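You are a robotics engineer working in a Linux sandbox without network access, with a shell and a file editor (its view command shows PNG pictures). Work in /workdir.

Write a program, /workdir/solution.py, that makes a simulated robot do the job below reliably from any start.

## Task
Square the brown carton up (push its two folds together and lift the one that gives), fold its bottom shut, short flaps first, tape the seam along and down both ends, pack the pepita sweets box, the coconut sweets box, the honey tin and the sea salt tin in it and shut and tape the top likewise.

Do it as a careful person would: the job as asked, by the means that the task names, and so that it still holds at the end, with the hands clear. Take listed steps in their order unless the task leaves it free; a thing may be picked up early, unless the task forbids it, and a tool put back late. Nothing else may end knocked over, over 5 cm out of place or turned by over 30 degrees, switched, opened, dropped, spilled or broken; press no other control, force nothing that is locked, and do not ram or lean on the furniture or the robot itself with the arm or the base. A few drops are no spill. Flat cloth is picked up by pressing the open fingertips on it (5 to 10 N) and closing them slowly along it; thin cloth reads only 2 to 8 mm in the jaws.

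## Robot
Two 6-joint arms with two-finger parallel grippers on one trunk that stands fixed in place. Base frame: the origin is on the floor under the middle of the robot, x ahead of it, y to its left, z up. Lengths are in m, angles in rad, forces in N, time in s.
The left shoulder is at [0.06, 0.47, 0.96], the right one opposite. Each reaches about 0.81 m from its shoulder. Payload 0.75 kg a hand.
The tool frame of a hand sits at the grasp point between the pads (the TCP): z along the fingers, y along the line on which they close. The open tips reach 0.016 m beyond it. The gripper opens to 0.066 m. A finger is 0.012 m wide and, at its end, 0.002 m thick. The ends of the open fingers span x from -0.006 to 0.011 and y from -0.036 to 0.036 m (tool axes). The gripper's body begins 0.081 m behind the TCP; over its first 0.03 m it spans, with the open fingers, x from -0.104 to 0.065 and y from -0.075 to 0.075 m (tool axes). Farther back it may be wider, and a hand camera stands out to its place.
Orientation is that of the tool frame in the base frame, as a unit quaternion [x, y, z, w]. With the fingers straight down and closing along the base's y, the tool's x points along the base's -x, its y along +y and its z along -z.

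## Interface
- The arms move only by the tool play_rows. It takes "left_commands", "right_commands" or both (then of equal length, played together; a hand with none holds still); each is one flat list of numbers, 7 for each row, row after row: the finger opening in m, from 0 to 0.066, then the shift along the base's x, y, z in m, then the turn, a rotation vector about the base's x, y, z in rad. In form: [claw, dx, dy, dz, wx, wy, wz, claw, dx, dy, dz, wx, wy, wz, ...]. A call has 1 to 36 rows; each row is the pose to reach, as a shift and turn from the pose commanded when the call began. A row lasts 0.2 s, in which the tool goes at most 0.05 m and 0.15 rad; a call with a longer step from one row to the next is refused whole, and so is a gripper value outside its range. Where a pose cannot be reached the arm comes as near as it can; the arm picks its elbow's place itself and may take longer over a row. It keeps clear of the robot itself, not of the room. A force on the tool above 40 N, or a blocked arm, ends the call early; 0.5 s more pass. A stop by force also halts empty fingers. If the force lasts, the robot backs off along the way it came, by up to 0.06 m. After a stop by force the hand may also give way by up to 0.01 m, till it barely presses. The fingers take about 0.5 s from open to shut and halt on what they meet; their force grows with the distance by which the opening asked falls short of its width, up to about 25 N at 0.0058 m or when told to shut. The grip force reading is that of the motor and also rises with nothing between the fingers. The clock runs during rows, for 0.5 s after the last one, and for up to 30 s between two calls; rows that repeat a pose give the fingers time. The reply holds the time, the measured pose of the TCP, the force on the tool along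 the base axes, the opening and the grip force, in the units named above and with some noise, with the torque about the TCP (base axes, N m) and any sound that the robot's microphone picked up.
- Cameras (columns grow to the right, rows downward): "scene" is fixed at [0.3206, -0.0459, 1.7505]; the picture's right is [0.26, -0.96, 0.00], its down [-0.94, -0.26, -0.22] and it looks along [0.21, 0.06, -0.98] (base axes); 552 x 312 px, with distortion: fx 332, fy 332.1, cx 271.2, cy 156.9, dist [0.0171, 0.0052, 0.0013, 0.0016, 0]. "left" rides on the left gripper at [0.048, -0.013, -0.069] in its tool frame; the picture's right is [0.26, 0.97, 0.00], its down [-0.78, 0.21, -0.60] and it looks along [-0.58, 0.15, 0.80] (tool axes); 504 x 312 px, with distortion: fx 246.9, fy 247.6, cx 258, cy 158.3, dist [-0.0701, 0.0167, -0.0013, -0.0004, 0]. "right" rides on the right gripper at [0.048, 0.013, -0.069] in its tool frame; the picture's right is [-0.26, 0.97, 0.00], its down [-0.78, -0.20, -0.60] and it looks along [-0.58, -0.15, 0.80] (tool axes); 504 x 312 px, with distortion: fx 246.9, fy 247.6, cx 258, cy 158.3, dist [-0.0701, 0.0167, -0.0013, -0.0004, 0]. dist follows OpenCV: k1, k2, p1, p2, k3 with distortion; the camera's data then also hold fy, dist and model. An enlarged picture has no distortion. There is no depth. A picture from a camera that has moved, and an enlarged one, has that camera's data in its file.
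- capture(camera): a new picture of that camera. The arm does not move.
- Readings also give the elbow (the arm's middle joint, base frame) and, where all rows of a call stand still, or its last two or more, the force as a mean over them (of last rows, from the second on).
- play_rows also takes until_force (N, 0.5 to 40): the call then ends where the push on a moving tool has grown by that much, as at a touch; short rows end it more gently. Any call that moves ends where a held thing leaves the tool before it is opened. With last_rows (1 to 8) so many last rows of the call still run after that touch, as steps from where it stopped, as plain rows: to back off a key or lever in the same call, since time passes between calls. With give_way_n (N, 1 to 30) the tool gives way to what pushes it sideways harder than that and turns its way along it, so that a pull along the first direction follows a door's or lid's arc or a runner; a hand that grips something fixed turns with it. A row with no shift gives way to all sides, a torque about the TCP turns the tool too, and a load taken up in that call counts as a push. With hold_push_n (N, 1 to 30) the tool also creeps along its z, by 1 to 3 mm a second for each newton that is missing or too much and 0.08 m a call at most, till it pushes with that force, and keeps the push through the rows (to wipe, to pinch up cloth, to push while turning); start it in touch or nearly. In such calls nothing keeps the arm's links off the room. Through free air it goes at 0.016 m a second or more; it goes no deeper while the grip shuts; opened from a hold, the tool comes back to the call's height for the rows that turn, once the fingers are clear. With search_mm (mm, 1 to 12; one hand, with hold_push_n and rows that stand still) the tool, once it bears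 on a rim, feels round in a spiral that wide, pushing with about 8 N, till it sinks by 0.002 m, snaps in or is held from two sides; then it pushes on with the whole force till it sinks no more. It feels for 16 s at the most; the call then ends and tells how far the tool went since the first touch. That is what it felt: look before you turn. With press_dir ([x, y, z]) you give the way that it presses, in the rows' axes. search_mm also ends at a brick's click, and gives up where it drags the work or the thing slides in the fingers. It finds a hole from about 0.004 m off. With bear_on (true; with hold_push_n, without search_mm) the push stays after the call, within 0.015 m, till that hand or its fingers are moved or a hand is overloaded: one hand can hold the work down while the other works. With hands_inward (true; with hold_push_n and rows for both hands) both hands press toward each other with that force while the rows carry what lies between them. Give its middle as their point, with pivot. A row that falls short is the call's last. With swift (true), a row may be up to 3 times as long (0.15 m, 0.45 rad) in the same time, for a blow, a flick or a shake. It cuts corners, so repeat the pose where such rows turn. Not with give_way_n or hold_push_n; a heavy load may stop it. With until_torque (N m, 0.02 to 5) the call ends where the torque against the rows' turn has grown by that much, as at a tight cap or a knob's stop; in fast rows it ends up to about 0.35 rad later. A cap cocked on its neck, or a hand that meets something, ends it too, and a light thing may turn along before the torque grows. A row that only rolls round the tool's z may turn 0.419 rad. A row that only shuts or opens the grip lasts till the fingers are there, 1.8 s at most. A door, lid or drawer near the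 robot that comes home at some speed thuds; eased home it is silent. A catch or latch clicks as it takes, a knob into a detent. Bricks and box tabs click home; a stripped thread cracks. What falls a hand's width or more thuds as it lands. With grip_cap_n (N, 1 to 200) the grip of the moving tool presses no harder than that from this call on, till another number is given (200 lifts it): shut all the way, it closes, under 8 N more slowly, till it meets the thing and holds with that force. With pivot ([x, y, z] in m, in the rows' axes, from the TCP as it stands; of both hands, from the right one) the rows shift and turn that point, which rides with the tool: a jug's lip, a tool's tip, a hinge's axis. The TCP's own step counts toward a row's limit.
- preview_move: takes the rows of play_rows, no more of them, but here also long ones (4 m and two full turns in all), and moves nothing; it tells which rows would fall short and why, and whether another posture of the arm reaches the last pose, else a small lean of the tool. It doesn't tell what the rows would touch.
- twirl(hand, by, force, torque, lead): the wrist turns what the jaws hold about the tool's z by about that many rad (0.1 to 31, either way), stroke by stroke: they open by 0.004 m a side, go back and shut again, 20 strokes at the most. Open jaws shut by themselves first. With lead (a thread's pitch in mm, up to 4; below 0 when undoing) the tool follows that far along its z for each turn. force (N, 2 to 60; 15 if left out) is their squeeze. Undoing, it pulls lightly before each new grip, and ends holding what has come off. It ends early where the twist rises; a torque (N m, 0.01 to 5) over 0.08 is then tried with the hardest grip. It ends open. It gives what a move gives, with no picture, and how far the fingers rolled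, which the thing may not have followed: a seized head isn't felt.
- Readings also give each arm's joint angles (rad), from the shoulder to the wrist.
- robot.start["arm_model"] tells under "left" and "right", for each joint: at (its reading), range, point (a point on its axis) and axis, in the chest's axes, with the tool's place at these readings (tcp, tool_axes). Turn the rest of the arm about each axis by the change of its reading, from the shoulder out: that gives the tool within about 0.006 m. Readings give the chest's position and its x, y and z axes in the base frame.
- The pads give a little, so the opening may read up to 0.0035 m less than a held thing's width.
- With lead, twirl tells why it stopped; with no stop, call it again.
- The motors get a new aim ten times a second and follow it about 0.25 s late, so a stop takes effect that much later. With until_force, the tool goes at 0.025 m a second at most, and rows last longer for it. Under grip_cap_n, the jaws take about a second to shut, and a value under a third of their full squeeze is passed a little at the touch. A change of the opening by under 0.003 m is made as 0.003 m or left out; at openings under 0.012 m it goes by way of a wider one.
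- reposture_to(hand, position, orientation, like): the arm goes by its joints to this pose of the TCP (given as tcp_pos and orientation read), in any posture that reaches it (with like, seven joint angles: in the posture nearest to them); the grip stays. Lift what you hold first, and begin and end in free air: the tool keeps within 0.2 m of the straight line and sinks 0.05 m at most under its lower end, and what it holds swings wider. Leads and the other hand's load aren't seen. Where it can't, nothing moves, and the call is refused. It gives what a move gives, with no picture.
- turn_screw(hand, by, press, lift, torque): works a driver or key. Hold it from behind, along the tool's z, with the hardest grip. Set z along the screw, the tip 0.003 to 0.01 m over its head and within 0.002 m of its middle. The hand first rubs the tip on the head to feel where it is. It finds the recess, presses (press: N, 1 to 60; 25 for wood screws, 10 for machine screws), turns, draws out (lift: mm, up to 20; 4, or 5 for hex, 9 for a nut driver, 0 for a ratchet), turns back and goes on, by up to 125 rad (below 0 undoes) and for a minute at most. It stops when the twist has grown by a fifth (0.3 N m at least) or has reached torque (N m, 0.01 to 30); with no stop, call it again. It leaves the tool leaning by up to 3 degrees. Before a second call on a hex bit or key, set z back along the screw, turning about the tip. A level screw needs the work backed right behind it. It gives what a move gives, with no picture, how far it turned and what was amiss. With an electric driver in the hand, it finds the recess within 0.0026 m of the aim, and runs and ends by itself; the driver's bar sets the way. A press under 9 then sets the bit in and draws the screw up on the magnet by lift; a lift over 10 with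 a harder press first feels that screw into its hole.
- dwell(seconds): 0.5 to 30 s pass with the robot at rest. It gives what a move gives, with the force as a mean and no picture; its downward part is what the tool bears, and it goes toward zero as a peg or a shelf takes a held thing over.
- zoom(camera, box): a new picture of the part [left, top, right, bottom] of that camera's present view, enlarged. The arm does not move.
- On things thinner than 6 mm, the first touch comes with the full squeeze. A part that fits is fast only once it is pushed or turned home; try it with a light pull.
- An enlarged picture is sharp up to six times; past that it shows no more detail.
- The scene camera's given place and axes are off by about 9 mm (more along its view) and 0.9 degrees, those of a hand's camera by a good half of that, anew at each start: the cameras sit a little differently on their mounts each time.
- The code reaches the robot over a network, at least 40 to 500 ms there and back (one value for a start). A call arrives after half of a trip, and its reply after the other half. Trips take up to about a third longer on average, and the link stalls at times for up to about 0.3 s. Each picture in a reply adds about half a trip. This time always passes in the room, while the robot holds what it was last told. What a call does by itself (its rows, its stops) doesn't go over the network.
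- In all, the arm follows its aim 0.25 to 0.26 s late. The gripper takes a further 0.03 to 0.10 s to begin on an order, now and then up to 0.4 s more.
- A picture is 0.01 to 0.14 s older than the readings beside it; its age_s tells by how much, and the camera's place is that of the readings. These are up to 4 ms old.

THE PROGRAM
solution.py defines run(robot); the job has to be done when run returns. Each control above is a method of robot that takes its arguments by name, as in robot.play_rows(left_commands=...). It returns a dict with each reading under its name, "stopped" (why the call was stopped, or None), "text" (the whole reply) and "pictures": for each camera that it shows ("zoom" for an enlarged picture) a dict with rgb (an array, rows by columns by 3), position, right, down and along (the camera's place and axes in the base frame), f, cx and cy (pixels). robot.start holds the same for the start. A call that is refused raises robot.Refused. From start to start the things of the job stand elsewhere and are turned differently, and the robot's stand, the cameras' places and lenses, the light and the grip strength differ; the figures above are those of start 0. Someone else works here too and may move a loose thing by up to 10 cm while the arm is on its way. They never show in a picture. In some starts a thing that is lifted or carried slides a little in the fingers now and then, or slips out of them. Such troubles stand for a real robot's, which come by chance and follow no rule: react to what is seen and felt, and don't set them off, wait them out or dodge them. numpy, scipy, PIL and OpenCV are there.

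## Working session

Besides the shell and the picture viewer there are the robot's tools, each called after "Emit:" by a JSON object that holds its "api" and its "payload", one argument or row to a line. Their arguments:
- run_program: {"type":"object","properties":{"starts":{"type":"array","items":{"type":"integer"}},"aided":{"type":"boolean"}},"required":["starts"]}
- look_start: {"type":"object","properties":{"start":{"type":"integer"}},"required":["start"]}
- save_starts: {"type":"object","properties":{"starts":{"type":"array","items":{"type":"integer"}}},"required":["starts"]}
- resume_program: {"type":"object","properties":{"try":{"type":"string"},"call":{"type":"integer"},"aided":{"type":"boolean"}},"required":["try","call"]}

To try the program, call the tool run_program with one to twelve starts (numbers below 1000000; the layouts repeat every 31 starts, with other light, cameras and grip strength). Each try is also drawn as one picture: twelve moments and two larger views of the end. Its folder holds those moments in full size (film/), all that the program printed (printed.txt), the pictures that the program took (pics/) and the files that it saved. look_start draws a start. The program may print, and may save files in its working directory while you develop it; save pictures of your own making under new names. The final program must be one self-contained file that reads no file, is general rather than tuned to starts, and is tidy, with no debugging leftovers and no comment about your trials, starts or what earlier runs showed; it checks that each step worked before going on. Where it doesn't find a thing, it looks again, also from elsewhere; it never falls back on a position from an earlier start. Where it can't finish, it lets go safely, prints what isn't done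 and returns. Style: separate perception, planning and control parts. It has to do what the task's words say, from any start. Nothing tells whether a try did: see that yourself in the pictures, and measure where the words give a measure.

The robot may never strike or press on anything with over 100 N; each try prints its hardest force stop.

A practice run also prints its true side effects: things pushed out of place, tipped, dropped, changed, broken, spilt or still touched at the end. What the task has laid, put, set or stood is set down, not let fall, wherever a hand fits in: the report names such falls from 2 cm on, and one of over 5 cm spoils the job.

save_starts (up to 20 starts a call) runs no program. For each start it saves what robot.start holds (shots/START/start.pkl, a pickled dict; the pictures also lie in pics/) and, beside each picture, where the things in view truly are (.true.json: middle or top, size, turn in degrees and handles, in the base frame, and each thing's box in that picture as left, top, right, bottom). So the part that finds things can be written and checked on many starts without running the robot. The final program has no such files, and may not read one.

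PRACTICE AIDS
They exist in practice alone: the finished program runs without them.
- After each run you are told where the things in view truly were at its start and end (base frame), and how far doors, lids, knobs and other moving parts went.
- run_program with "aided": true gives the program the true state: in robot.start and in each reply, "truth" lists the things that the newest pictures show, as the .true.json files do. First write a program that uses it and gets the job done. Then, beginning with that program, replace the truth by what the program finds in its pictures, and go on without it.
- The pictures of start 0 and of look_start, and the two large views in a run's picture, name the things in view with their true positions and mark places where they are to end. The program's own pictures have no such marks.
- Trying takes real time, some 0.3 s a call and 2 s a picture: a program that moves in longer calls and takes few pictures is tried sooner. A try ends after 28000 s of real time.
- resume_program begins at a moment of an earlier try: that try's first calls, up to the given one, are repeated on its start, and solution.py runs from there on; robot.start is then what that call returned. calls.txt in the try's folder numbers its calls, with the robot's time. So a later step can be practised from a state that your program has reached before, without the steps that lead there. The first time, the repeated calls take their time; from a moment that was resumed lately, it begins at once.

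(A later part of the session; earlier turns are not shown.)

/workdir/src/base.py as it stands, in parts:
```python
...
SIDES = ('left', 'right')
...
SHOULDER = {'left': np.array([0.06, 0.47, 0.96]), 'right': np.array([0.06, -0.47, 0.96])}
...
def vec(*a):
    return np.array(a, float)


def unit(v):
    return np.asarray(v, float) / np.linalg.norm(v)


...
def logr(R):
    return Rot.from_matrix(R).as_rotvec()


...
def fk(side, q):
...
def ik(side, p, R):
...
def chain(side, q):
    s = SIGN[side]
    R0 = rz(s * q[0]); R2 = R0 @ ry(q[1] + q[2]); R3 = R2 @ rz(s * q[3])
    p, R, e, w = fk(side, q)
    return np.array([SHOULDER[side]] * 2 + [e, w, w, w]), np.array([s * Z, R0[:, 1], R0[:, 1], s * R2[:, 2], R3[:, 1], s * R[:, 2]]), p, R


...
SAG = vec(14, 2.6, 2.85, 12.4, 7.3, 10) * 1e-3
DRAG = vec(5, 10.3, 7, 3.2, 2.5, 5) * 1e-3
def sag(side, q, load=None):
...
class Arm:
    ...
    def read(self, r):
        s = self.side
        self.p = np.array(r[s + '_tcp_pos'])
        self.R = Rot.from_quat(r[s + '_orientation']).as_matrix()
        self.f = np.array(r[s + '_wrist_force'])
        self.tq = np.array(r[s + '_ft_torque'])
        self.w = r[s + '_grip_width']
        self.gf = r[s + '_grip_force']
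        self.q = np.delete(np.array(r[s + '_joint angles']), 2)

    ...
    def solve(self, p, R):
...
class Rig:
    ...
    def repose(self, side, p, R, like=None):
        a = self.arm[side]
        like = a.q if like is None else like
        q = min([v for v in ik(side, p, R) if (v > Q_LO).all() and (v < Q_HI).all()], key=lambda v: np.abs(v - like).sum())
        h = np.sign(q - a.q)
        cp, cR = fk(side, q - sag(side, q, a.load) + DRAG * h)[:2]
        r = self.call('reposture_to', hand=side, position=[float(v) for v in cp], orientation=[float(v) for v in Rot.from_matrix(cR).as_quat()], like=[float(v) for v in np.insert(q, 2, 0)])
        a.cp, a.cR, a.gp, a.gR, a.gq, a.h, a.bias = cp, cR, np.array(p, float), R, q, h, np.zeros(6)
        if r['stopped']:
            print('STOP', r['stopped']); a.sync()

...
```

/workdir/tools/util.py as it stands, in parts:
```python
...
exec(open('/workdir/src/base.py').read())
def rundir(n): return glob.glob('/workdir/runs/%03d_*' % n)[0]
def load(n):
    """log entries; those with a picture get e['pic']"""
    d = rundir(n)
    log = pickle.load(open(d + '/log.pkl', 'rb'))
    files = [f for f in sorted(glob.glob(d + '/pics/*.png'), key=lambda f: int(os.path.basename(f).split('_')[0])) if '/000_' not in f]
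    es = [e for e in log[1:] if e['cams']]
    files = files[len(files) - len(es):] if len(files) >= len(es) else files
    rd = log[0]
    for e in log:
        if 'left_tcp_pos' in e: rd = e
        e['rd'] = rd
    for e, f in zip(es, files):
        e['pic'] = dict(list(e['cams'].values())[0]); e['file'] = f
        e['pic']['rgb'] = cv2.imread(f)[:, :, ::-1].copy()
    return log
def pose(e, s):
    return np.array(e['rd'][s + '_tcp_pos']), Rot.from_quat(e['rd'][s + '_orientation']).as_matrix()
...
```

View /tmp/a.png

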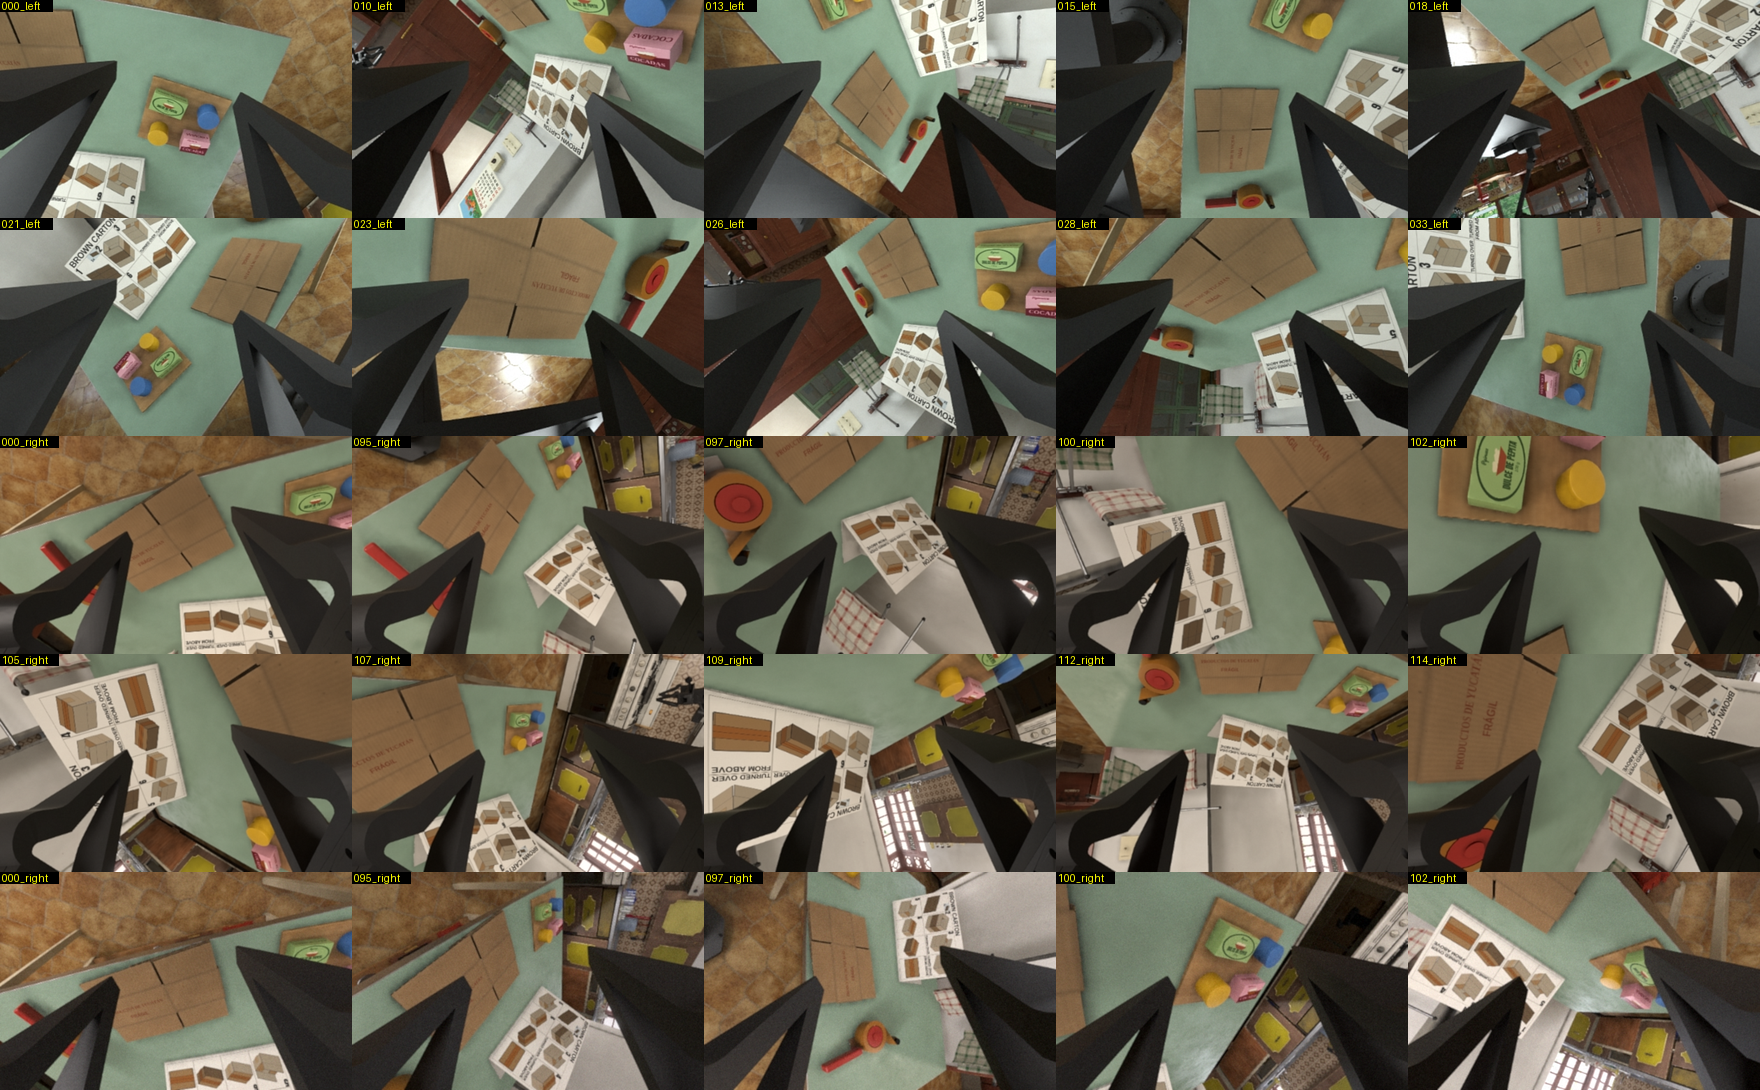

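```bash
cd /workdir
python3 - <<'EOF'
s=open('tools/util.py').read()
s=s.replace("def rundir(n): return glob.glob('/workdir/runs/%03d_*' % n)[0]","def rundir(n, st=None): return glob.glob('/workdir/runs/%03d_%s' % (n, '*' if st is None else 'start%d' % st))[0]")
s=s.replace("def load(n):","def load(n, st=None):").replace("    d = rundir(n)\n","    d = rundir(n, st)\n")
open('tools/util.py','w').write(s)
EOF
cat > tools/ba.py <<'EOF'
import sys, time
exec(open('/workdir/tools/util.py').read())
from scipy.sparse.csgraph import connected_components
from scipy import sparse
def axes(p): 
    R = np.column_stack([p['right'], p['down'], p['along']]); u, _, v = np.linalg.svd(R); return u @ v
def feats(pic, mask):
    g = cv2.cvtColor(pic['rgb'], cv2.COLOR_RGB2GRAY)
    g = (255 * (g / 255.) ** 0.7).astype(np.uint8)
    k, d = cv2.SIFT_create(1200, contrastThreshold=0.02, enable_precise_upscale=True).detectAndCompute(g, mask)
    uv = np.array([x.pt for x in k])
    K = np.array([[pic['f'], 0, pic['cx']], [0, pic.get('fy', pic['f']), pic['cy']], [0, 0, 1]])
    xy = cv2.undistortPoints(uv[:, None] + OFF, K, np.array(pic.get('dist') or [0.] * 5))[:, 0]
    return xy, np.sqrt(d / d.sum(1, keepdims=True))
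OFF = 0.0
def tracks(views):
    base = np.cumsum([0] + [len(v['xy']) for v in views]); links = []
    for i, a in enumerate(views):
        for j, b in enumerate(views[:i]):
            S = a['d'] @ b['d'].T
            m = S.argmax(1); top = np.partition(S, -2, axis=1)[:, -2:]
            ok = (S.argmax(0)[m] == np.arange(len(m))) & (1 - top[:, 1] < 0.64 * (1 - top[:, 0]))
            ia = np.nonzero(ok)[0]; ib = m[ia]
            if len(ia) < 12: continue
            ra = np.c_[a['xy'][ia], np.ones(len(ia))] @ a['R'].T; rb = np.c_[b['xy'][ib], np.ones(len(ia))] @ b['R'].T
            ra /= np.linalg.norm(ra, axis=1)[:, None]; rb /= np.linalg.norm(rb, axis=1)[:, None]
            t = b['p'] - a['p']
            if np.linalg.norm(t) < 0.01: continue
            ok = np.abs(np.cross(ra, rb) @ unit(t)) < 0.15
            ia, ib = ia[ok], ib[ok]
            if len(ia) < 12: continue
            E, inl = cv2.findEssentialMat(a['xy'][ia], b['xy'][ib], np.eye(3), cv2.USAC_MAGSAC, 0.999, 0.005)
            if inl is None or inl.sum() < 12: continue
            inl = inl[:, 0] > 0
            links.append(np.c_[ia[inl] + base[i], ib[inl] + base[j]])
    links = np.vstack(links)
    n, lab = connected_components(sparse.coo_matrix((np.ones(len(links)), links.T), shape=(base[-1],) * 2), directed=False)
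    cam = np.repeat(np.arange(len(views)), np.diff(base)); xy = np.vstack([v['xy'] for v in views])
    ok = np.bincount(lab)[lab] >= 3
    return cam[ok], np.unique(lab[ok], return_inverse=True)[1], xy[ok]
def skew(v):
    S = np.zeros(v.shape + (3,)); S[..., 0, 1], S[..., 0, 2], S[..., 1, 2] = -v[..., 2], v[..., 1], -v[..., 0]
    return S - np.swapaxes(S, -1, -2)
def adjust(poses, sigma, cam, pt, xy, f, scales=(20, 20, 10, 10, 5, 3, 2, 1, 1, .7, .7, .7, .7, .7, .7), th=None, P=None):
    th = np.zeros(len(sigma)) if th is None else th.copy(); n = pt.max() + 1
    for it, sc in enumerate(scales):
        p, R = poses(th)
        D = np.zeros((len(p), 6, len(th)))
        for k in range(len(th)):
            t2 = th.copy(); t2[k] += 1e-5; p2, R2 = poses(t2)
            M = R2 @ R.transpose(0, 2, 1)
            D[:, :3, k] = (p2 - p) / 1e-5; D[:, 3:, k] = np.c_[M[:, 2, 1], M[:, 0, 2], M[:, 1, 0]] / 1e-5
        if P is None:
            r = np.einsum('nij,nj->ni', R[cam], np.c_[xy, np.ones(len(xy))]); r /= np.linalg.norm(r, axis=1)[:, None]
            A = np.eye(3) * 1.002 - r[:, :, None] * r[:, None]; H = np.zeros((n, 3, 3)); g = np.zeros((n, 3))
            np.add.at(H, pt, A); np.add.at(g, pt, np.einsum('nij,nj->ni', A, p[cam] + r))
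            P = np.linalg.solve(H, g[..., None])[..., 0]
        d = P[pt] - p[cam]; c = np.einsum('nji,nj->ni', R[cam], d); z = np.maximum(c[:, 2], 0.05)
        e = (c[:, :2] / z[:, None] - xy) * f[cam, None]; en = np.linalg.norm(e, axis=1)
        w = (c[:, 2] > 0.05) / np.sqrt(1 + (en / sc) ** 2) / (1 + (en / sc / 3) ** 2) / sc
        Jc = np.zeros((len(z), 2, 3)); Jc[:, 0, 0] = Jc[:, 1, 1] = 1 / z; Jc[:, :, 2] = -c[:, :2] / z[:, None] ** 2
        Jp = Jc @ R[cam].transpose(0, 2, 1) * (w * f[cam])[:, None, None]; ew = e * w[:, None]
        Jv = np.concatenate([-Jp, Jp @ skew(d)], 2)
        m = len(z)
        A = sparse.bsr_matrix((Jv, cam, np.arange(m + 1)), shape=(2 * m, 6 * len(p))).tocsr()
        B = sparse.bsr_matrix((Jp, pt, np.arange(m + 1)), shape=(2 * m, 3 * n)).tocsr()
        H = np.tile(np.eye(3) * 1.0, (n, 1, 1)); np.add.at(H, pt, Jp.transpose(0, 2, 1) @ Jp)
        Hi = sparse.bsr_matrix((np.linalg.inv(H), np.arange(n), np.arange(n + 1))).tocsr()
        W = A.T @ B; gb = B.T @ ew.ravel(); D = D.reshape(-1, len(th))
        S = D.T @ ((A.T @ A - W @ Hi @ W.T) @ D) + np.diag(sigma ** -2.)
        step = -np.linalg.solve(S, D.T @ (A.T @ ew.ravel() - W @ (Hi @ gb)) + th / sigma ** 2)
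        th = th + step; P = P - (Hi @ (gb + W.T @ (D @ step))).reshape(-1, 3)
    return th, P, en, np.linalg.inv(S)
def getviews(run, st):
    log = [e for e in load(run, st) if 'pic' in e]; views = []
    masks = {}
    for s in SIDES:
        G = np.array([e['pic']['rgb'].max(2) for e in log if e['kw']['camera'] == s])
        C = np.array([np.ptp(e['pic']['rgb'].astype(int), axis=2) for e in log if e['kw']['camera'] == s])
        masks[s] = cv2.erode(((np.median(G, 0) > 85) | (np.median(C, 0) > 22)).astype(np.uint8) * 255, np.ones((9, 9)))
    masks['scene'] = None
    for e in log:
        s = e['kw']['camera']
        xy, d = feats(e['pic'], masks[s])
        v = dict(side=s, xy=xy, d=d, p=np.array(e['pic']['position']), R=axes(e['pic']), f=e['pic']['f'], file=e['file'], pic=e['pic'])
        if s != 'scene':
            v['q'] = np.delete(e['rd'][s + '_joint angles'], 2); v['tp'], v['tR'] = pose(e, s); v['h'] = e['cmd'][s][6]
        views.append(v)
    return views
if __name__ == '__main__':
    st = int(sys.argv[1]); t0 = time.time()
    views = getviews(46, st)
    cam, pt, xy = tracks(views); print(len(cam), pt.max(), time.time() - t0)
    p0, R0, f = [np.array([v[k] for v in views]) for k in 'pRf']
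    idx = np.cumsum([v['side'] != 'scene' for v in views])
    def poses(th):
        t = th.reshape(-1, 6)[idx]; return p0 + t[:, :3], Rot.from_rotvec(t[:, 3:]).as_matrix() @ R0
    th, P, en, cov = adjust(poses, np.tile([0.01] * 3 + [0.05] * 3, idx.max() + 1), cam, pt, xy, f)
    print(np.percentile(en, [25, 50, 75, 90]), time.time() - t0)
    p, R = poses(th)
    for i, v in enumerate(views):
        v['bp'], v['bR'], v['n'], v['sd'] = p[i], R[i], ((cam == i) & (en < 1)).sum(), np.sqrt(np.diag(cov).reshape(-1, 6)[idx[i], :3].sum()); del v['d']
    pickle.dump((views, cam, pt, xy, P, en), open('/tmp/ba%d.pkl' % st, 'wb'))
    if len(sys.argv) > 2:
      for v in views[4:]:
        print(v['side'][0], v['n'], '%.1f' % (v['sd'] * 1e3), np.round(v.get('q', 0), 1), np.round((v['bp'] - v['p']) * 1e3), np.round(np.degrees(v.get('tR', np.eye(3)).T @ logr(v['bR'] @ v['R'].T)), 1))
EOF
timeout 500 python3 tools/ba.py 3 v
```

```text
Traceback (most recent call last):
  File "/workdir/tools/ba.py", line 92, in <module>
    views = getviews(46, st)
  File "/workdir/tools/ba.py", line 84, in getviews
    xy, d = feats(e['pic'], masks[s])
            ~~~~~^^^^^^^^^^^^^^^^^^^^
  File "/workdir/tools/ba.py", line 13, in feats
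    xy = cv2.undistortPoints(uv[:, None] + OFF, K, np.array(pic.get('dist') or [0.] * 5))[:, 0]
                                                            ^^^^^^^^^^^^^^^^^^^^^^^^^^^
ValueError: The truth value of an array with more than one element is ambiguous. Use a.any() or a.all()
```

```bash
cd /workdir && sed -i "s/np.array(pic.get('dist') or \[0.\] \* 5)/np.array(pic.get('dist', [0.] * 5), float)/" tools/ba.py && timeout 500 python3 tools/ba.py 3 v
```

```text
17450 1656 15.98384690284729
[ 0.2221  0.6947 23.0699 71.8098] 17.30760383605957
s 18 5.1 0 [-2. -4.  8.] [-0.5  0.7  0.7]
l 141 4.1 [-0.3  0.1  2.1  1.1  1.3 -1.6] [4. 1. 5.] [-0.3 -3.   3.9]
l 288 3.1 [ 1.4 -0.5  1.9 -0.8  1.3 -0.8] [ 1. -5. -3.] [ 3.8 -0.2  4.5]
l 104 2.9 [ 0.8  0.3  1.1 -0.2  1.8 -0.7] [ 3.  1. -6.] [ 3.3 -0.6  5.2]
l 187 3.8 [-0.   0.   1.7  0.7  1.2 -2.2] [-0. -5.  4.] [-1.5 -1.5  3.5]
l 208 3.0 [ 1.1 -0.5  2.2 -0.8  0.6 -2.8] [ 1. -1. -9.] [-0.4 -2.   2.6]
l 9 7.8 [ 0.8  0.7  1.   0.   1.  -2. ] [-3.  2. -4.] [ 0.3 -1.6  2.8]
l 247 3.5 [-0.   0.1  1.5  0.8  1.7 -0.6] [-0.  1. -1.] [ 2.6 -1.5  5.1]
l 149 2.7 [ 1.2  0.4  1.3 -0.4  1.   0.6] [ 7.  8. -2.] [1.4 3.3 3.2]
l 111 2.8 [ 0.9 -0.   1.5  0.   1.   2.2] [-5.  4. -7.] [-1.8  1.3  3.1]
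l 120 3.2 [0.4 0.1 2.  1.  0.6 0.5] [-2.  5. -0.] [1.3 0.7 2. ]
l 212 3.3 [ 0.9 -0.2  1.3  0.1  1.6  0.8] [-0.  4. -3.] [1.4 3.  4.6]
l 228 3.1 [ 0.6  0.1  1.3 -0.2  1.1 -1.5] [ 1. -3. -4.] [ 1.6 -1.5  3.4]
l 223 3.0 [ 0.8 -0.3  2.5  2.   0.4 -0.6] [ 7.  2. -2.] [ 1.2 -1.   2.3]
l 238 3.4 [ 0.4 -0.4  1.9  0.   1.1 -0.7] [ 0. -2.  1.] [2.4 0.  3. ]
l 93 3.1 [ 0.7  0.1  1.4  0.2  1.1 -1.6] [-1. -4. -2.] [ 0.9 -1.7  3.2]
l 209 3.1 [ 1.2 -0.4  2.  -0.6  1.3 -0.6] [ 1. -3. -3.] [3.8 0.1 4.3]
l 170 3.5 [0.1 0.4 1.3 1.3 1.7 0.5] [-6.  7.  1.] [3.4 1.4 5.4]
l 230 2.9 [ 0.9 -0.2  1.8 -0.1  1.1 -0.2] [2. 1. 0.] [2.6 1.4 3.1]
l 194 3.1 [ 1.1 -0.4  1.8 -0.6  1.1 -1.1] [-0. -5. -4.] [ 3.  -0.8  3.6]
l 210 3.6 [-0.2 -0.5  2.   1.   1.7  0.3] [-3.  1.  0.] [3.2 0.7 5.2]
l 262 2.9 [ 0.6 -0.3  2.3  1.1  0.5  0.5] [ 2.  3. -1.] [1.1 0.5 2.2]
l 148 2.9 [ 1.   0.2  1.2 -0.3  1.   2.5] [ -2.   5. -10.] [-2.2  0.4  3.2]
l 142 3.0 [ 1.2  0.1  1.9 -0.8  0.6  0.9] [7. 8. 1.] [-0.2  3.1  2.2]
l 229 2.9 [ 1.2 -0.3  2.1 -0.9  1.  -0.5] [ 1. -1. -2.] [3.7 1.  3.5]
l 171 2.7 [ 0.9  0.4  1.   0.1  1.4 -0.1] [ 5.  5. -3.] [2.9 1.1 3.8]
l 148 4.0 [-0.2  0.3  1.2  1.2  1.9  0.5] [-9.  7. -1.] [3.1 1.3 6.1]
l 178 3.9 [-0.5  0.   2.3  1.2  1.7 -0.4] [-2.  1.  1.] [ 3.8 -1.7  5.6]
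l 276 2.8 [ 1.2 -0.2  2.  -1.1  0.9 -0.7] [ 2. -0. -3.] [3.8 0.2 3.5]
l 184 3.9 [-0.2  0.4  1.5  1.   1.7 -0.6] [-2.  3.  1.] [ 2.7 -1.9  5.2]
l 280 3.7 [ 1.  -0.9  2.2 -0.6  1.2 -1.4] [-2. -9. -2.] [ 2.5 -1.5  4.1]
r 138 3.5 [ 0.   0.5  1.7  1.1  1.5 -1. ] [ 1. -3.  3.] [-2.8  0.5 -1.7]
r 163 3.3 [ 0.9 -0.5  2.1 -0.2  0.8  1.4] [-2. -3. -0.] [ 2.   1.4 -1.2]
r 86 3.6 [0.  0.4 1.1 1.1 1.7 0.8] [ 0. -3.  1.] [ 1.   2.3 -1.6]
r 98 4.2 [-0.7 -0.4  2.4  1.2  1.9  0.3] [ 0. -0.  2.] [-0.2  2.5 -1.7]
r 119 4.5 [-0.8 -0.6  2.1  1.1  1.8  0.5] [-2.  3.  2.] [ 0.3  2.6 -1.5]
r 97 4.3 [-0.2  0.2  2.5  2.2  0.9  1.4] [2. 1. 6.] [ 2.1  0.4 -1. ]
r 143 4.0 [-0.4  0.3  1.8  0.9  1.6 -1. ] [ 2. -0.  2.] [-3.   0.4 -1.7]
r 153 3.7 [-0.1  0.2  1.2  0.9  1.6  0.3] [-3. -1. -0.] [-0.3  2.6 -1.6]
r 137 2.9 [ 0.6  0.2  1.3  0.1  1.4 -0.9] [ 0. -4.  2.] [-2.6  0.4 -1.7]
r 150 3.2 [ 0.9  0.2  1.  -0.   1.7  0.6] [-0. -5.  3.] [ 0.2  2.3 -2.1]
r 136 3.6 [-0.   0.1  2.4  1.2  1.1 -1.5] [2. 0. 3.] [-2.8 -0.8 -1.3]
r 187 2.6 [ 1.1  0.4  1.2  2.6 -1.  -1.5] [-1.  2.  3.] [-2.3  0.9 -1.4]
r 28 3.3 [0.4 0.1 1.7 0.6 1.1 0.7] [-1. -1.  4.] [ 0.9  2.5 -1.4]
r 95 3.1 [ 1.   0.5  1.2 -0.5  1.   0.8] [-4. -4.  1.] [ 0.7  2.2 -1.4]
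r 151 2.9 [ 1.1 -0.2  1.5 -0.1  1.3  1.5] [ 0. -5.  1.] [ 2.1  1.3 -1.6]
r 172 3.2 [ 0.2 -0.   2.3  1.4  0.8 -0.8] [-3.  1.  3.] [-2.3  1.2 -1.1]
r 134 2.9 [ 1.3 -0.2  1.9  2.2 -1.1  0.5] [1. 8. 2.] [ 1.8  1.4 -1.5]
r 111 2.8 [ 0.7  0.4  1.1  0.1  1.3 -1. ] [ 0. -5.  2.] [-2.6  0.2 -1.7]
r 150 2.7 [ 1.1  0.5  1.4  2.4 -1.  -1.2] [-2.  5.  4.] [-1.9  1.7 -1.5]
r 117 3.0 [ 0.8 -0.1  1.9 -0.   1.1  0.2] [-1. -3.  4.] [-0.8  2.3 -1.5]
r 74 3.7 [ 0.1  0.4  2.1  2.   0.9 -0.6] [-3.  2.  5.] [-1.7  1.8 -1. ]
r 160 3.5 [ 0.3 -0.2  1.5  0.4  1.8 -0.3] [ 1. -3.  2.] [-1.9  1.8 -2. ]
r 74 3.8 [ 0.5 -0.3  1.7 -0.   1.  -2.5] [ 3.  0. -3.] [-0.6 -2.7 -1.4]
r 192 3.4 [ 0.  -0.1  1.8  0.7  1.5 -0.7] [ 1. -2.  2.] [-2.6  1.  -1.8]
r 83 3.0 [0.5 0.1 1.4 0.1 1.  1.7] [-2.  1. -1.] [ 2.6  0.5 -1.3]
r 106 3.3 [ 0.6  0.1  1.7 -0.1  1.   0.6] [-5. -1.  1.] [ 0.2  2.3 -1.4]
r 88 3.3 [ 0.3  0.1  1.4  0.4  1.8 -0.1] [ 2. -3.  3.] [-1.4  2.1 -2.1]
r 134 4.0 [ 0.8 -1.2  2.5 -0.6  1.  -1.3] [ 3. -1. -2.] [-2.1 -0.6 -1. ]
r 121 3.7 [ 1.4 -0.4  2.  -1.1  1.7 -0.9] [ 2. -1.  3.] [-2.3 -0.  -2.1]
r 137 3.1 [ 1.1 -0.3  1.9 -0.9  1.  -2.8] [ 3.  0. -3.] [ 0.3 -2.5 -1.4]
```

```bash
cd /workdir && python3 - <<'EOF'
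s=open('tools/ba.py').read()
old=s[s.index("    links = np.vstack(links)"):s.index("    ok = np.bincount")]
new='''    cam = np.repeat(np.arange(len(views)), np.diff(base)); xy = np.vstack([v['xy'] for v in views])
    lab = np.arange(base[-1]); members = {}
    for i, j in np.vstack(sorted(links, key=len, reverse=True)):
        a, b = lab[i], lab[j]
        if a == b: continue
        A, B = members.get(a, {cam[i]: i}), members.get(b, {cam[j]: j})
        if A.keys() & B.keys(): continue
        lab[list(B.values())] = a; members[a] = {**A, **B}
'''
s=s.replace(old,new)
open('tools/ba.py','w').write(s)
EOF
for s in 3 2 9 12; do timeout 200 python3 tools/ba.py $s; done
cat > tools/fit.py <<'EOF'
import sys
exec(open('/workdir/tools/util.py').read())
def design(v, parts):
    s, q = v['side'], v['q']
    P, A, p, R = chain(s, q); c = v['p']
    J = np.vstack([np.cross(A, c - P).T, A.T])
    g = sag(s, q) / SAG
    def rigid(o, B=np.eye(3)): return np.block([[B, np.cross(B.T, c - o).T], [np.zeros((3, 3)), B]])
    blocks = dict(off=(J, .05), eye=(rigid(c, R), vec(.004, .004, .004, .007, .007, .007)), grav=(J * g, .05), back=(J * v['h'], .02), gsign=(J * np.tanh(g / 0.05), .02), gain=(J * (q - [0.4, 0, 1.7, 0, 1.2, 0]), .03), base=(rigid(SHOULDER[s]), .02),
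        sin=(np.c_[J * np.sin(q), J * np.cos(q)], .02), sin2=(np.c_[J * np.sin(2*q), J * np.cos(2*q)], .02))
    return np.hstack([blocks[k][0] * blocks[k][1] for k in parts]), np.concatenate([np.ones(blocks[k][0].shape[1]) * blocks[k][1] for k in parts])
for parts in [a.split(',') for a in sys.argv[1:] if a != 'v']:
  for st in (3, 2, 9, 12):
    V = [v for v in pickle.load(open('/tmp/ba%d.pkl' % st, 'rb'))[0] if v['side'] != 'scene' and v['n'] > 70]
    rows, ys = [], []
    for v in V:
        B, sg = design(v, parts); z = B * 0
        G = np.block([[np.eye(3), np.cross(np.eye(3), v['p'] - vec(.3, 0, 1)).T, (v['p'] - vec(.3, 0, 1))[:, None]], [np.zeros((3, 3)), np.eye(3), np.zeros((3, 1))]]) * 0.1
        rows.append(np.hstack([B, z, G] if v['side'] == 'left' else [z, B, G])); ys.append(np.r_[v['bp'] - v['p'], logr(v['bR'] @ v['R'].T)])
    w = np.tile([1 / .001] * 3 + [1 / .002] * 3, len(V)); A = np.vstack(rows) * w[:, None]; y = np.concatenate(ys) * w
    H = np.linalg.inv(A.T @ A + np.eye(A.shape[1])); x = H @ A.T @ y
    r = ((y - A @ x) / w).reshape(-1, 6)
    print(parts, st, len(V), 'pos mm %.2f rot deg %.3f' % (np.median(np.linalg.norm(r[:, :3], axis=1)) * 1e3, np.degrees(np.median(np.linalg.norm(r[:, 3:], axis=1)))))
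    if 'v' in sys.argv:
        n = len(sg)
        for k in (0, 1): print('   ', ' | '.join(str(np.round(u * 1e3).astype(int)) for u in (x[k * n:(k + 1) * n] * sg).reshape(-1, 6)))
EOF
python3 tools/fit.py eye eye,off eye,off,grav eye,off,grav,base eye,off,grav,base,back eye,off,grav,base,gsign eye,off,grav,base,gain eye,off,grav,base,sin
```

```text
17086 2096 14.41256308555603
[ 0.1663  0.3428  0.9349 16.9204] 15.694763422012329
19649 2378 12.977556705474854
[ 0.1583  0.3162  0.7877 11.806 ] 14.509935140609741
19603 2365 15.8841392993927
[0.1795 0.3607 0.928  7.6681] 17.354530334472656
15696 1942 14.153590202331543
[ 0.1716  0.353   1.0551 28.0526] 15.370762825012207
['eye'] 3 58 pos mm 5.29 rot deg 1.785
['eye'] 2 58 pos mm 5.36 rot deg 1.595
['eye'] 9 59 pos mm 3.75 rot deg 1.584
['eye'] 12 57 pos mm 4.60 rot deg 1.406
['eye', 'off'] 3 58 pos mm 0.79 rot deg 0.091
['eye', 'off'] 2 58 pos mm 1.35 rot deg 0.248
['eye', 'off'] 9 59 pos mm 0.87 rot deg 0.134
['eye', 'off'] 12 57 pos mm 1.15 rot deg 0.146
['eye', 'off', 'grav'] 3 58 pos mm 0.78 rot deg 0.081
['eye', 'off', 'grav'] 2 58 pos mm 1.23 rot deg 0.239
['eye', 'off', 'grav'] 9 59 pos mm 0.80 rot deg 0.105
['eye', 'off', 'grav'] 12 57 pos mm 1.12 rot deg 0.113
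['eye', 'off', 'grav', 'base'] 3 58 pos mm 0.72 rot deg 0.077
['eye', 'off', 'grav', 'base'] 2 58 pos mm 1.10 rot deg 0.205
['eye', 'off', 'grav', 'base'] 9 59 pos mm 0.70 rot deg 0.094
['eye', 'off', 'grav', 'base'] 12 57 pos mm 0.59 rot deg 0.061
['eye', 'off', 'grav', 'base', 'back'] 3 58 pos mm 0.75 rot deg 0.077
['eye', 'off', 'grav', 'base', 'back'] 2 58 pos mm 1.03 rot deg 0.149
['eye', 'off', 'grav', 'base', 'back'] 9 59 pos mm 0.68 rot deg 0.077
['eye', 'off', 'grav', 'base', 'back'] 12 57 pos mm 0.57 rot deg 0.059
['eye', 'off', 'grav', 'base', 'gsign'] 3 58 pos mm 0.74 rot deg 0.074
['eye', 'off', 'grav', 'base', 'gsign'] 2 58 pos mm 1.09 rot deg 0.208
['eye', 'off', 'grav', 'base', 'gsign'] 9 59 pos mm 0.65 rot deg 0.092
['eye', 'off', 'grav', 'base', 'gsign'] 12 57 pos mm 0.60 rot deg 0.062
['eye', 'off', 'grav', 'base', 'gain'] 3 58 pos mm 0.75 rot deg 0.069
['eye', 'off', 'grav', 'base', 'gain'] 2 58 pos mm 1.19 rot deg 0.182
['eye', 'off', 'grav', 'base', 'gain'] 9 59 pos mm 0.70 rot deg 0.082
['eye', 'off', 'grav', 'base', 'gain'] 12 57 pos mm 0.58 rot deg 0.056
['eye', 'off', 'grav', 'base', 'sin'] 3 58 pos mm 0.69 rot deg 0.066
['eye', 'off', 'grav', 'base', 'sin'] 2 58 pos mm 1.06 rot deg 0.163
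['eye', 'off', 'grav', 'base', 'sin'] 9 59 pos mm 0.72 rot deg 0.079
['eye', 'off', 'grav', 'base', 'sin'] 12 57 pos mm 0.61 rot deg 0.048
```

```bash
cd /workdir && python3 tools/fit.py eye,off,grav,base,back,gsign,gain v;  python3 tools/fit.py eye,off,grav,back v
```

```text
['eye', 'off', 'grav', 'base', 'back', 'gsign', 'gain'] 3 58 pos mm 0.74 rot deg 0.055
    [-3  2  4  4  8  2] | [ -11    7   -4   57   11 -101] | [ 0  0  1  1  1 -3] | [ 0  1  0 -2 -2  2] | [0 0 0 0 0 0] | [ 0  0 -1 -1  0  1] | [ 0  1  0 -1 -1  0]
    [ 3  1 -7  0 -3 -1] | [-10   1   2  14  38 -35] | [  0   0   0   0  -2 -11] | [ 0 -1  0  2  2 -2] | [0 0 0 0 0 0] | [0 3 0 0 0 1] | [ 0  2 -1 -1  0  0]
['eye', 'off', 'grav', 'base', 'back', 'gsign', 'gain'] 2 58 pos mm 1.22 rot deg 0.124
    [ 1  1  9 -7  4  0] | [-12  42   0  -1  42  29] | [  0 -11  -1   0   0 -64] | [ 2  1  0 -2  7  2] | [ 1  1  0 -3 -1 -1] | [ 0  7  0 -1  1  5] | [ -2  57 -13   0   0   0]
    [ 8  3 -9  5  0  0] | [ -2   7  -6  46 -42  -7] | [ 0  0  1 -3  2 18] | [-2 -1  0  2 -7  0] | [ 0  0  0 -2 -1 -1] | [ 0  1 -1  1  0  0] | [ 1  2  0 -1  1 -1]
['eye', 'off', 'grav', 'base', 'back', 'gsign', 'gain'] 9 59 pos mm 0.69 rot deg 0.075
    [ 3  0 -4 -1  2  0] | [-4 -3  4 -1  5 -3] | [0 0 0 3 1 8] | [ 1  1  0 -1 -4  1] | [ 0  0  0 -1 -1  0] | [ 0  1  1 -1  0 -1] | [ 0 -2 -1  0  0  0]
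    [ 2  4  7 -1  2 -1] | [ -2 -12   8  31 -33 -16] | [ 0  0 -1  2  2 14] | [-1 -1  0  0  4  0] | [ 0  0  0  0 -1 -1] | [ 0  0  1 -1 -1 -2] | [-1 -2 -2  0  0  0]
['eye', 'off', 'grav', 'base', 'back', 'gsign', 'gain'] 12 57 pos mm 0.59 rot deg 0.052
    [  3  -3 -11  -2   2   0] | [ -4 -14   3  31   5   8] | [  0   1  -2  -2  -1 -16] | [ 2  0  1 -1  9  1] | [0 0 0 0 0 0] | [ 0 -2  1  0  0  1] | [ 2 -4  1  0  1  0]
    [-3 -3 -4 -2  3  0] | [  6   3   4 -35 -11   3] | [  0   0   0   2   1 -10] | [-2  0 -1  0 -9  1] | [0 0 0 0 0 0] | [0 1 1 0 0 1] | [1 1 0 0 1 0]
['eye', 'off', 'grav', 'back'] 3 58 pos mm 0.78 rot deg 0.078
    [-3  2  3  3  8  2] | [ -12    2   -1   57   11 -101] | [ 0  0  0 -4 -1  3] | [ 0  0  0 -1 -1  0]
    [ 3  0 -7  0 -3 -1] | [-13  -1   4  14  38 -34] | [ 0  0  0  0 -3 -2] | [ 0  0 -1 -1  0  0]
['eye', 'off', 'grav', 'back'] 2 58 pos mm 1.08 rot deg 0.200
    [ 1  1  9 -6  4 -1] | [-19 -11  39   0  44  30] | [  0   0 -10   0   6 -12] | [ 1  0 -2 -3  0 -1]
    [  9   3 -12   6   0   0] | [  3   0 -11  45 -43  -9] | [  0   0   2 -12  -2   5] | [ 0  0 -1 -2 -1 -2]
['eye', 'off', 'grav', 'back'] 9 59 pos mm 0.81 rot deg 0.091
    [ 3  0 -5 -1  3  0] | [-6 -4  2 -2  5 -4] | [ 0  0  0 -6 -4 -2] | [ 0  0  0 -2  0  0]
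    [ 2  4  7 -2  2 -1] | [ -1 -12  10  32 -33 -15] | [ 0  0 -1  3  1 -1] | [ 0  0 -1 -1 -1  0]
['eye', 'off', 'grav', 'back'] 12 57 pos mm 1.11 rot deg 0.111
    [  3  -3 -12  -1   1   0] | [-11 -10  13  34   5  11] | [ 0  0 -3  5  2 -2] | [0 0 0 0 0 0]
    [-3 -3 -4 -1  3  0] | [ 15   3  -1 -37 -11   1] | [ 0  0  1 -8 -4 -1] | [0 0 0 0 0 0]
```

```bash
cd /workdir
cat >> tools/fit.py <<'EOF'
    if os.environ.get('RES') == str(st):
        for v, e in zip(V, r): print(v['side'][0], v['n'], np.round(v['q'], 1), np.round(sag(v['side'], v['q'])[1:5] / SAG[1:5], 1), np.round(e[:3] * 1e3), np.round(e[3:] * 1e3))
EOF
RES=2 python3 tools/fit.py eye,off,base | head -45
```

```text
['eye', 'off', 'base'] 3 58 pos mm 0.74 rot deg 0.077
['eye', 'off', 'base'] 2 58 pos mm 1.08 rot deg 0.214
l 190 [-0.3  0.1  2.1  1.1  1.3 -1.6] [ 4.7  3.  -0.6 -0.4] [-0. -0.  2.] [-1. -2.  1.]
l 330 [ 1.4 -0.5  1.9 -0.8  1.3 -0.8] [2.2 4.  0.4 0.3] [-1.  1. -1.] [ 1.  0. -2.]
l 150 [ 0.8  0.3  1.  -0.2  1.8 -0.7] [6.7 3.7 0.1 0.1] [-0.  0.  1.] [ 1. -5. -2.]
l 234 [ 0.   0.   1.7  0.7  1.2 -2.2] [ 5.   3.7 -0.6  0. ] [ 0. -0.  1.] [-1. -2.  1.]
l 255 [ 1.1 -0.5  2.1 -0.8  0.6 -2.8] [2.2 4.2 0.3 0.3] [-1.  0. -1.] [-0.  2.  0.]
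l 360 [-0.   0.1  1.5  0.8  1.7 -0.6] [ 5.4  3.7 -0.6  0. ] [ 1. -0.  0.] [ 1. -7.  2.]
l 186 [ 1.2  0.4  1.3 -0.4  1.   0.6] [7.6 4.  0.3 0.3] [0. 0. 1.] [ 1.  1. -2.]
l 104 [0.4 0.1 2.  1.  0.6 0.5] [ 5.4  3.7 -0.2  0.2] [-0. -0.  0.] [ 4. -5. -0.]
l 214 [ 0.9 -0.2  1.3  0.1  1.6  0.8] [3.8 3.7 0.  0.4] [-1. -1.  1.] [-3.  3. -2.]
l 368 [ 0.6  0.1  1.3 -0.2  1.1 -1.5] [ 5.6  4.1 -0.   0.4] [-0. -0.  1.] [-5. -0.  1.]
l 292 [ 0.8 -0.3  2.5  2.1  0.4 -0.6] [ 3.1  3.8 -0.1 -0.4] [ 1. -0. -2.] [ 6. -4. -2.]
l 308 [ 0.4 -0.4  1.9  0.1  1.1 -0.7] [ 2.9  4.2 -0.1  0.5] [-1. -1.  0.] [-8.  1.  1.]
l 153 [ 0.7  0.1  1.4  0.2  1.2 -1.6] [ 5.9  4.  -0.3  0.3] [-0. -0.  1.] [-3. -1.  1.]
l 352 [ 1.2 -0.4  2.  -0.6  1.3 -0.6] [2.8 3.9 0.3 0.2] [ 1. -0. -1.] [-1.  0. -3.]
l 160 [0.1 0.4 1.3 1.3 1.7 0.5] [ 7.2  3.6 -0.7 -0.1] [-0. -0.  2.] [ 3. -3. -0.]
l 283 [ 0.9 -0.2  1.8 -0.1  1.1 -0.2] [4.3 4.1 0.  0.5] [-0. -0.  1.] [-2.  2.  2.]
l 315 [ 1.1 -0.4  1.8 -0.6  1.1 -1.1] [3.1 4.1 0.3 0.4] [-0. -0. -1.] [-2.  0. -1.]
l 289 [-0.2 -0.5  2.   1.   1.7  0.3] [ 1.8  3.7 -0.6  0.1] [-1.  0. -1.] [ 0. -4. -2.]
l 329 [ 0.6 -0.3  2.3  1.1  0.5  0.4] [ 3.2  4.1 -0.2  0.2] [-0.  1. -0.] [-2. -2. -2.]
l 282 [ 0.3 -0.1  1.8  0.8  0.4  2.7] [ 4.6  4.2 -0.3  0.4] [ 0. -0.  2.] [-0. -4.  0.]
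l 175 [ 1.   0.2  1.2 -0.3  1.   2.5] [6.6 4.  0.3 0.4] [-1. -1.  0.] [-1.  1. -2.]
l 195 [ 1.2  0.2  1.9 -0.8  0.6  1. ] [5.9 3.7 0.3 0.2] [ 0.  0. -1.] [ 1. -3.  4.]
l 313 [ 0.1  0.6  0.3  0.5  2.1 -0.7] [ 7.3  3.  -0.3  0.3] [ 0.  1. -9.] [ 6. 44.  9.]
l 329 [ 1.2 -0.2  2.1 -0.8  1.1 -0.5] [3.6 3.9 0.4 0.2] [0. 0. 0.] [-0.  1. -1.]
l 203 [ 0.9  0.5  0.9  0.1  1.4 -0.1] [ 7.9  4.  -0.1  0.4] [1. 0. 1.] [ 2. -5. -0.]
l 262 [-0.2  0.3  1.2  1.3  1.9  0.6] [ 6.5  3.5 -0.7  0. ] [0. 0. 1.] [ 1. -3.  1.]
l 278 [-0.5  0.   2.3  1.2  1.7 -0.4] [ 4.   2.4 -0.5 -0.5] [ 2. -0.  1.] [-1. -2. -1.]
l 367 [ 1.2 -0.2  2.  -1.   1.  -0.7] [4.2 3.9 0.4 0.1] [-0.  1. -1.] [0. 2. 0.]
l 284 [-0.2  0.4  1.4  1.   1.7 -0.6] [ 7.1  3.5 -0.7 -0.2] [ 1. -0.  1.] [ 2. -2.  0.]
r 275 [-0.3  0.2  1.4  0.8  1.9  0. ] [ 5.8  3.6 -0.6 -0. ] [ 0. -0.  1.] [ 1. -0. -3.]
r 336 [-0.2  0.4  1.   0.8  1.8 -0.3] [ 7.2  3.7 -0.6  0.1] [-1. -0.  1.] [ 4.  3. -1.]
r 188 [ 0.9  0.8  0.6 -0.8  1.8 -0.5] [9.1 3.7 0.5 0.1] [-1.  0. -1.] [ 1.  2. -4.]
r 215 [ 0.9  0.5  1.4 -0.8  1.1 -0.3] [7.9 3.8 0.4 0.1] [1. 0. 0.] [ 2. -1. -4.]
r 264 [ 0.2 -0.   1.6  0.8  1.7 -0.3] [ 4.7  3.8 -0.6  0.1] [-1.  0.  0.] [-1. -1. -1.]
r 191 [ 0.5  0.4  1.6  0.7  0.6 -1. ] [ 7.5  3.8 -0.3  0.3] [-0.  0. -0.] [-1.  3. -0.]
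r 225 [ 0.4 -0.7  2.  -0.   1.3 -0.2] [ 1.1  4.  -0.   0.5] [ 1. -1. -0.] [ 3. -2.  7.]
r 284 [ 0.3  0.2  1.9  1.   0.5 -0. ] [ 6.1  3.7 -0.2  0.2] [-0.  0. -1.] [-2. -2.  3.]
r 180 [ 1.1  0.8  0.7 -0.5  1.   2.2] [9.2 4.  0.4 0.4] [-1.  0.  1.] [1. 1. 2.]
r 93 [ 0.1 -0.2  2.  -2.8 -1.   0.7] [ 4.   3.7 -0.3 -0.1] [ 1. -0. -0.] [ 4. -2. -1.]
r 229 [ 0.1 -0.1  2.2 -1.7 -0.4 -0.5] [ 4.   3.6 -0.4  0.2] [ 1.  1. -0.] [ 0. -1.  3.]
r 381 [ 0.2  0.2  2.  -2.  -0.9  2.4] [ 5.6  3.5 -0.4  0.1] [ 0. -0. -0.] [ 2. -2.  2.]
r 347 [ 1.  -0.2  2.2 -0.8  0.6 -0.1] [3.9 3.8 0.2 0.3] [ 1. -0. -0.] [-2. -2.  1.]
r 181 [0.5 0.  1.8 0.2 1.  0.5] [ 5.2  3.9 -0.1  0.3] [ 0. -1. -1.] [ 0. -3.  2.]
```

```bash
cd /workdir && cat > /tmp/t.py <<'EOF'
exec(open('/workdir/tools/util.py').read())
for st in (3,2,9,12):
    log = pickle.load(open(rundir(46,st)+'/log.pkl','rb'))
    for s in SIDES:
        D=[]
        for e,n in zip(log,log[1:]):
            if e['name']=='play_rows' and n['name']=='capture' and n['kw']['camera']==s and 'cmd' in e:
                claw,cp,cR,gp,gR,gq,h,bias,load=e['cmd'][s]
                q=np.delete(e[s+'_joint angles'],2)
                qs=ik(s,cp,cR)
                if not qs: continue
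                qc=min(qs,key=lambda v:abs(v-q).sum())
                R=Rot.from_quat(e[s+'_orientation']).as_matrix(); p=np.array(e[s+'_tcp_pos'])
                D.append((q-qc,sag(s,q),h,q-gq,p-gp,R.T@(np.array(n['cams'][s]['position'])-p),fk(s,q)[0]-p))
        d,g,h,err,ep,cam,fe=map(np.array,zip(*D))
        mv=np.linalg.norm(cam-np.median(cam,0),axis=1)
        ok=mv<0.002
        co=np.array([np.linalg.lstsq(np.c_[g[ok,j],-h[ok,j]*DRAG[j]],d[ok,j],rcond=None)[0] for j in range(6)])
        res=(d-g*co[:,0]+h*DRAG*co[:,1])[ok]
        print(st,s,'sag',np.round(co[1:,0],2),'drag',np.round(co[:,1],2),'res',np.round(res.std(0)*1e3,1),'tcp err',np.round(np.percentile(np.linalg.norm(ep,axis=1),[50,90])*1e3,1),'moved',np.round(np.percentile(mv,[50,90,100])*1e3,1),'fk',np.round(abs(fe).max()*1e3,1))
print(n['cams'], log[0]['cams']['left'])
EOF
python3 /tmp/t.py
```

```text
3 left sag [-0.47 -1.23  0.25 10.78 58.97] drag [ 0.49  0.6   1.69 11.1  -1.7  -0.18] res [11.  24.3 26.4 75.9 35.  72. ] tcp err [14.7 20.4] moved [1.3 1.8 2.7] fk 0.9
3 right sag [ 0.62  0.94  0.3   2.76 -1.03] drag [0.45 0.86 1.29 1.23 0.66 1.33] res [10.  13.5  9.  12.1 14.1 18.5] tcp err [ 2.3 10.5] moved [0.6 0.9 1. ] fk 0.8
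2 left sag [ 0.74 -3.22 -0.71 12.63 56.66] drag [-0.01  0.25 -0.71 11.17 -2.56 -1.51] res [ 9.7 36.5 56.5 71.6 41.7 65.7] tcp err [14.  20.8] moved [1.1 1.5 1.7] fk 1.1
2 right sag [ 0.48 -0.56  1.23  4.15 16.6 ] drag [1.05 1.02 1.32 2.53 1.09 0.49] res [11.4  8.9 19.3 44.8 15.4 46.2] tcp err [ 9.4 13.1] moved [0.5 0.8 0.9] fk 0.8
9 left sag [-0.36 -1.02 -0.45  5.66 19.14] drag [ 0.83  0.9   2.17  9.66  1.48 -2.63] res [12.1 15.7 19.5 65.  31.9 71.7] tcp err [11.3 29.1] moved [1.5 2.  2.6] fk 0.6
9 right sag [-0.02 -1.82  0.92 10.33 18.09] drag [ 1.52  1.47  1.16  7.25 -0.15 -3.  ] res [44.  18.3 35.8 64.7 33.4 71. ] tcp err [18.  22.2] moved [0.5 0.8 0.9] fk 1.0
12 left sag [ 0.15 -1.15  2.24  9.65 47.71] drag [ 0.14  0.82  0.96  5.96 -0.36  0.1 ] res [ 9.2 23.3 26.  67.7 33.6 60.7] tcp err [ 9.2 21.4] moved [1.2 1.5 1.9] fk 0.7
12 right sag [ 0.56  0.05  1.58  3.68 10.66] drag [1.14 1.   1.64 3.07 3.21 0.71] res [ 9.5 11.9 20.8 31.1 18.9 34.1] tcp err [ 3.4 14.1] moved [0.5 1.  1.3] fk 0.8
{} {'position': array([0.3759, 0.2832, 1.0463]), 'right': array([-0.2534,  0.9672,  0.0162]), 'down': array([0.7863, 0.1962, 0.5858]), 'along': array([ 0.5634,  0.1612, -0.8103]), 'f': 246.9, 'cx': 258.0, 'cy': 158.3, 'fy': 247.6, 'dist': array([-0.0701,  0.0167, -0.0013, -0.0004,  0.    ]), 'model': 'radial', 'age_s': 0.027}
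```

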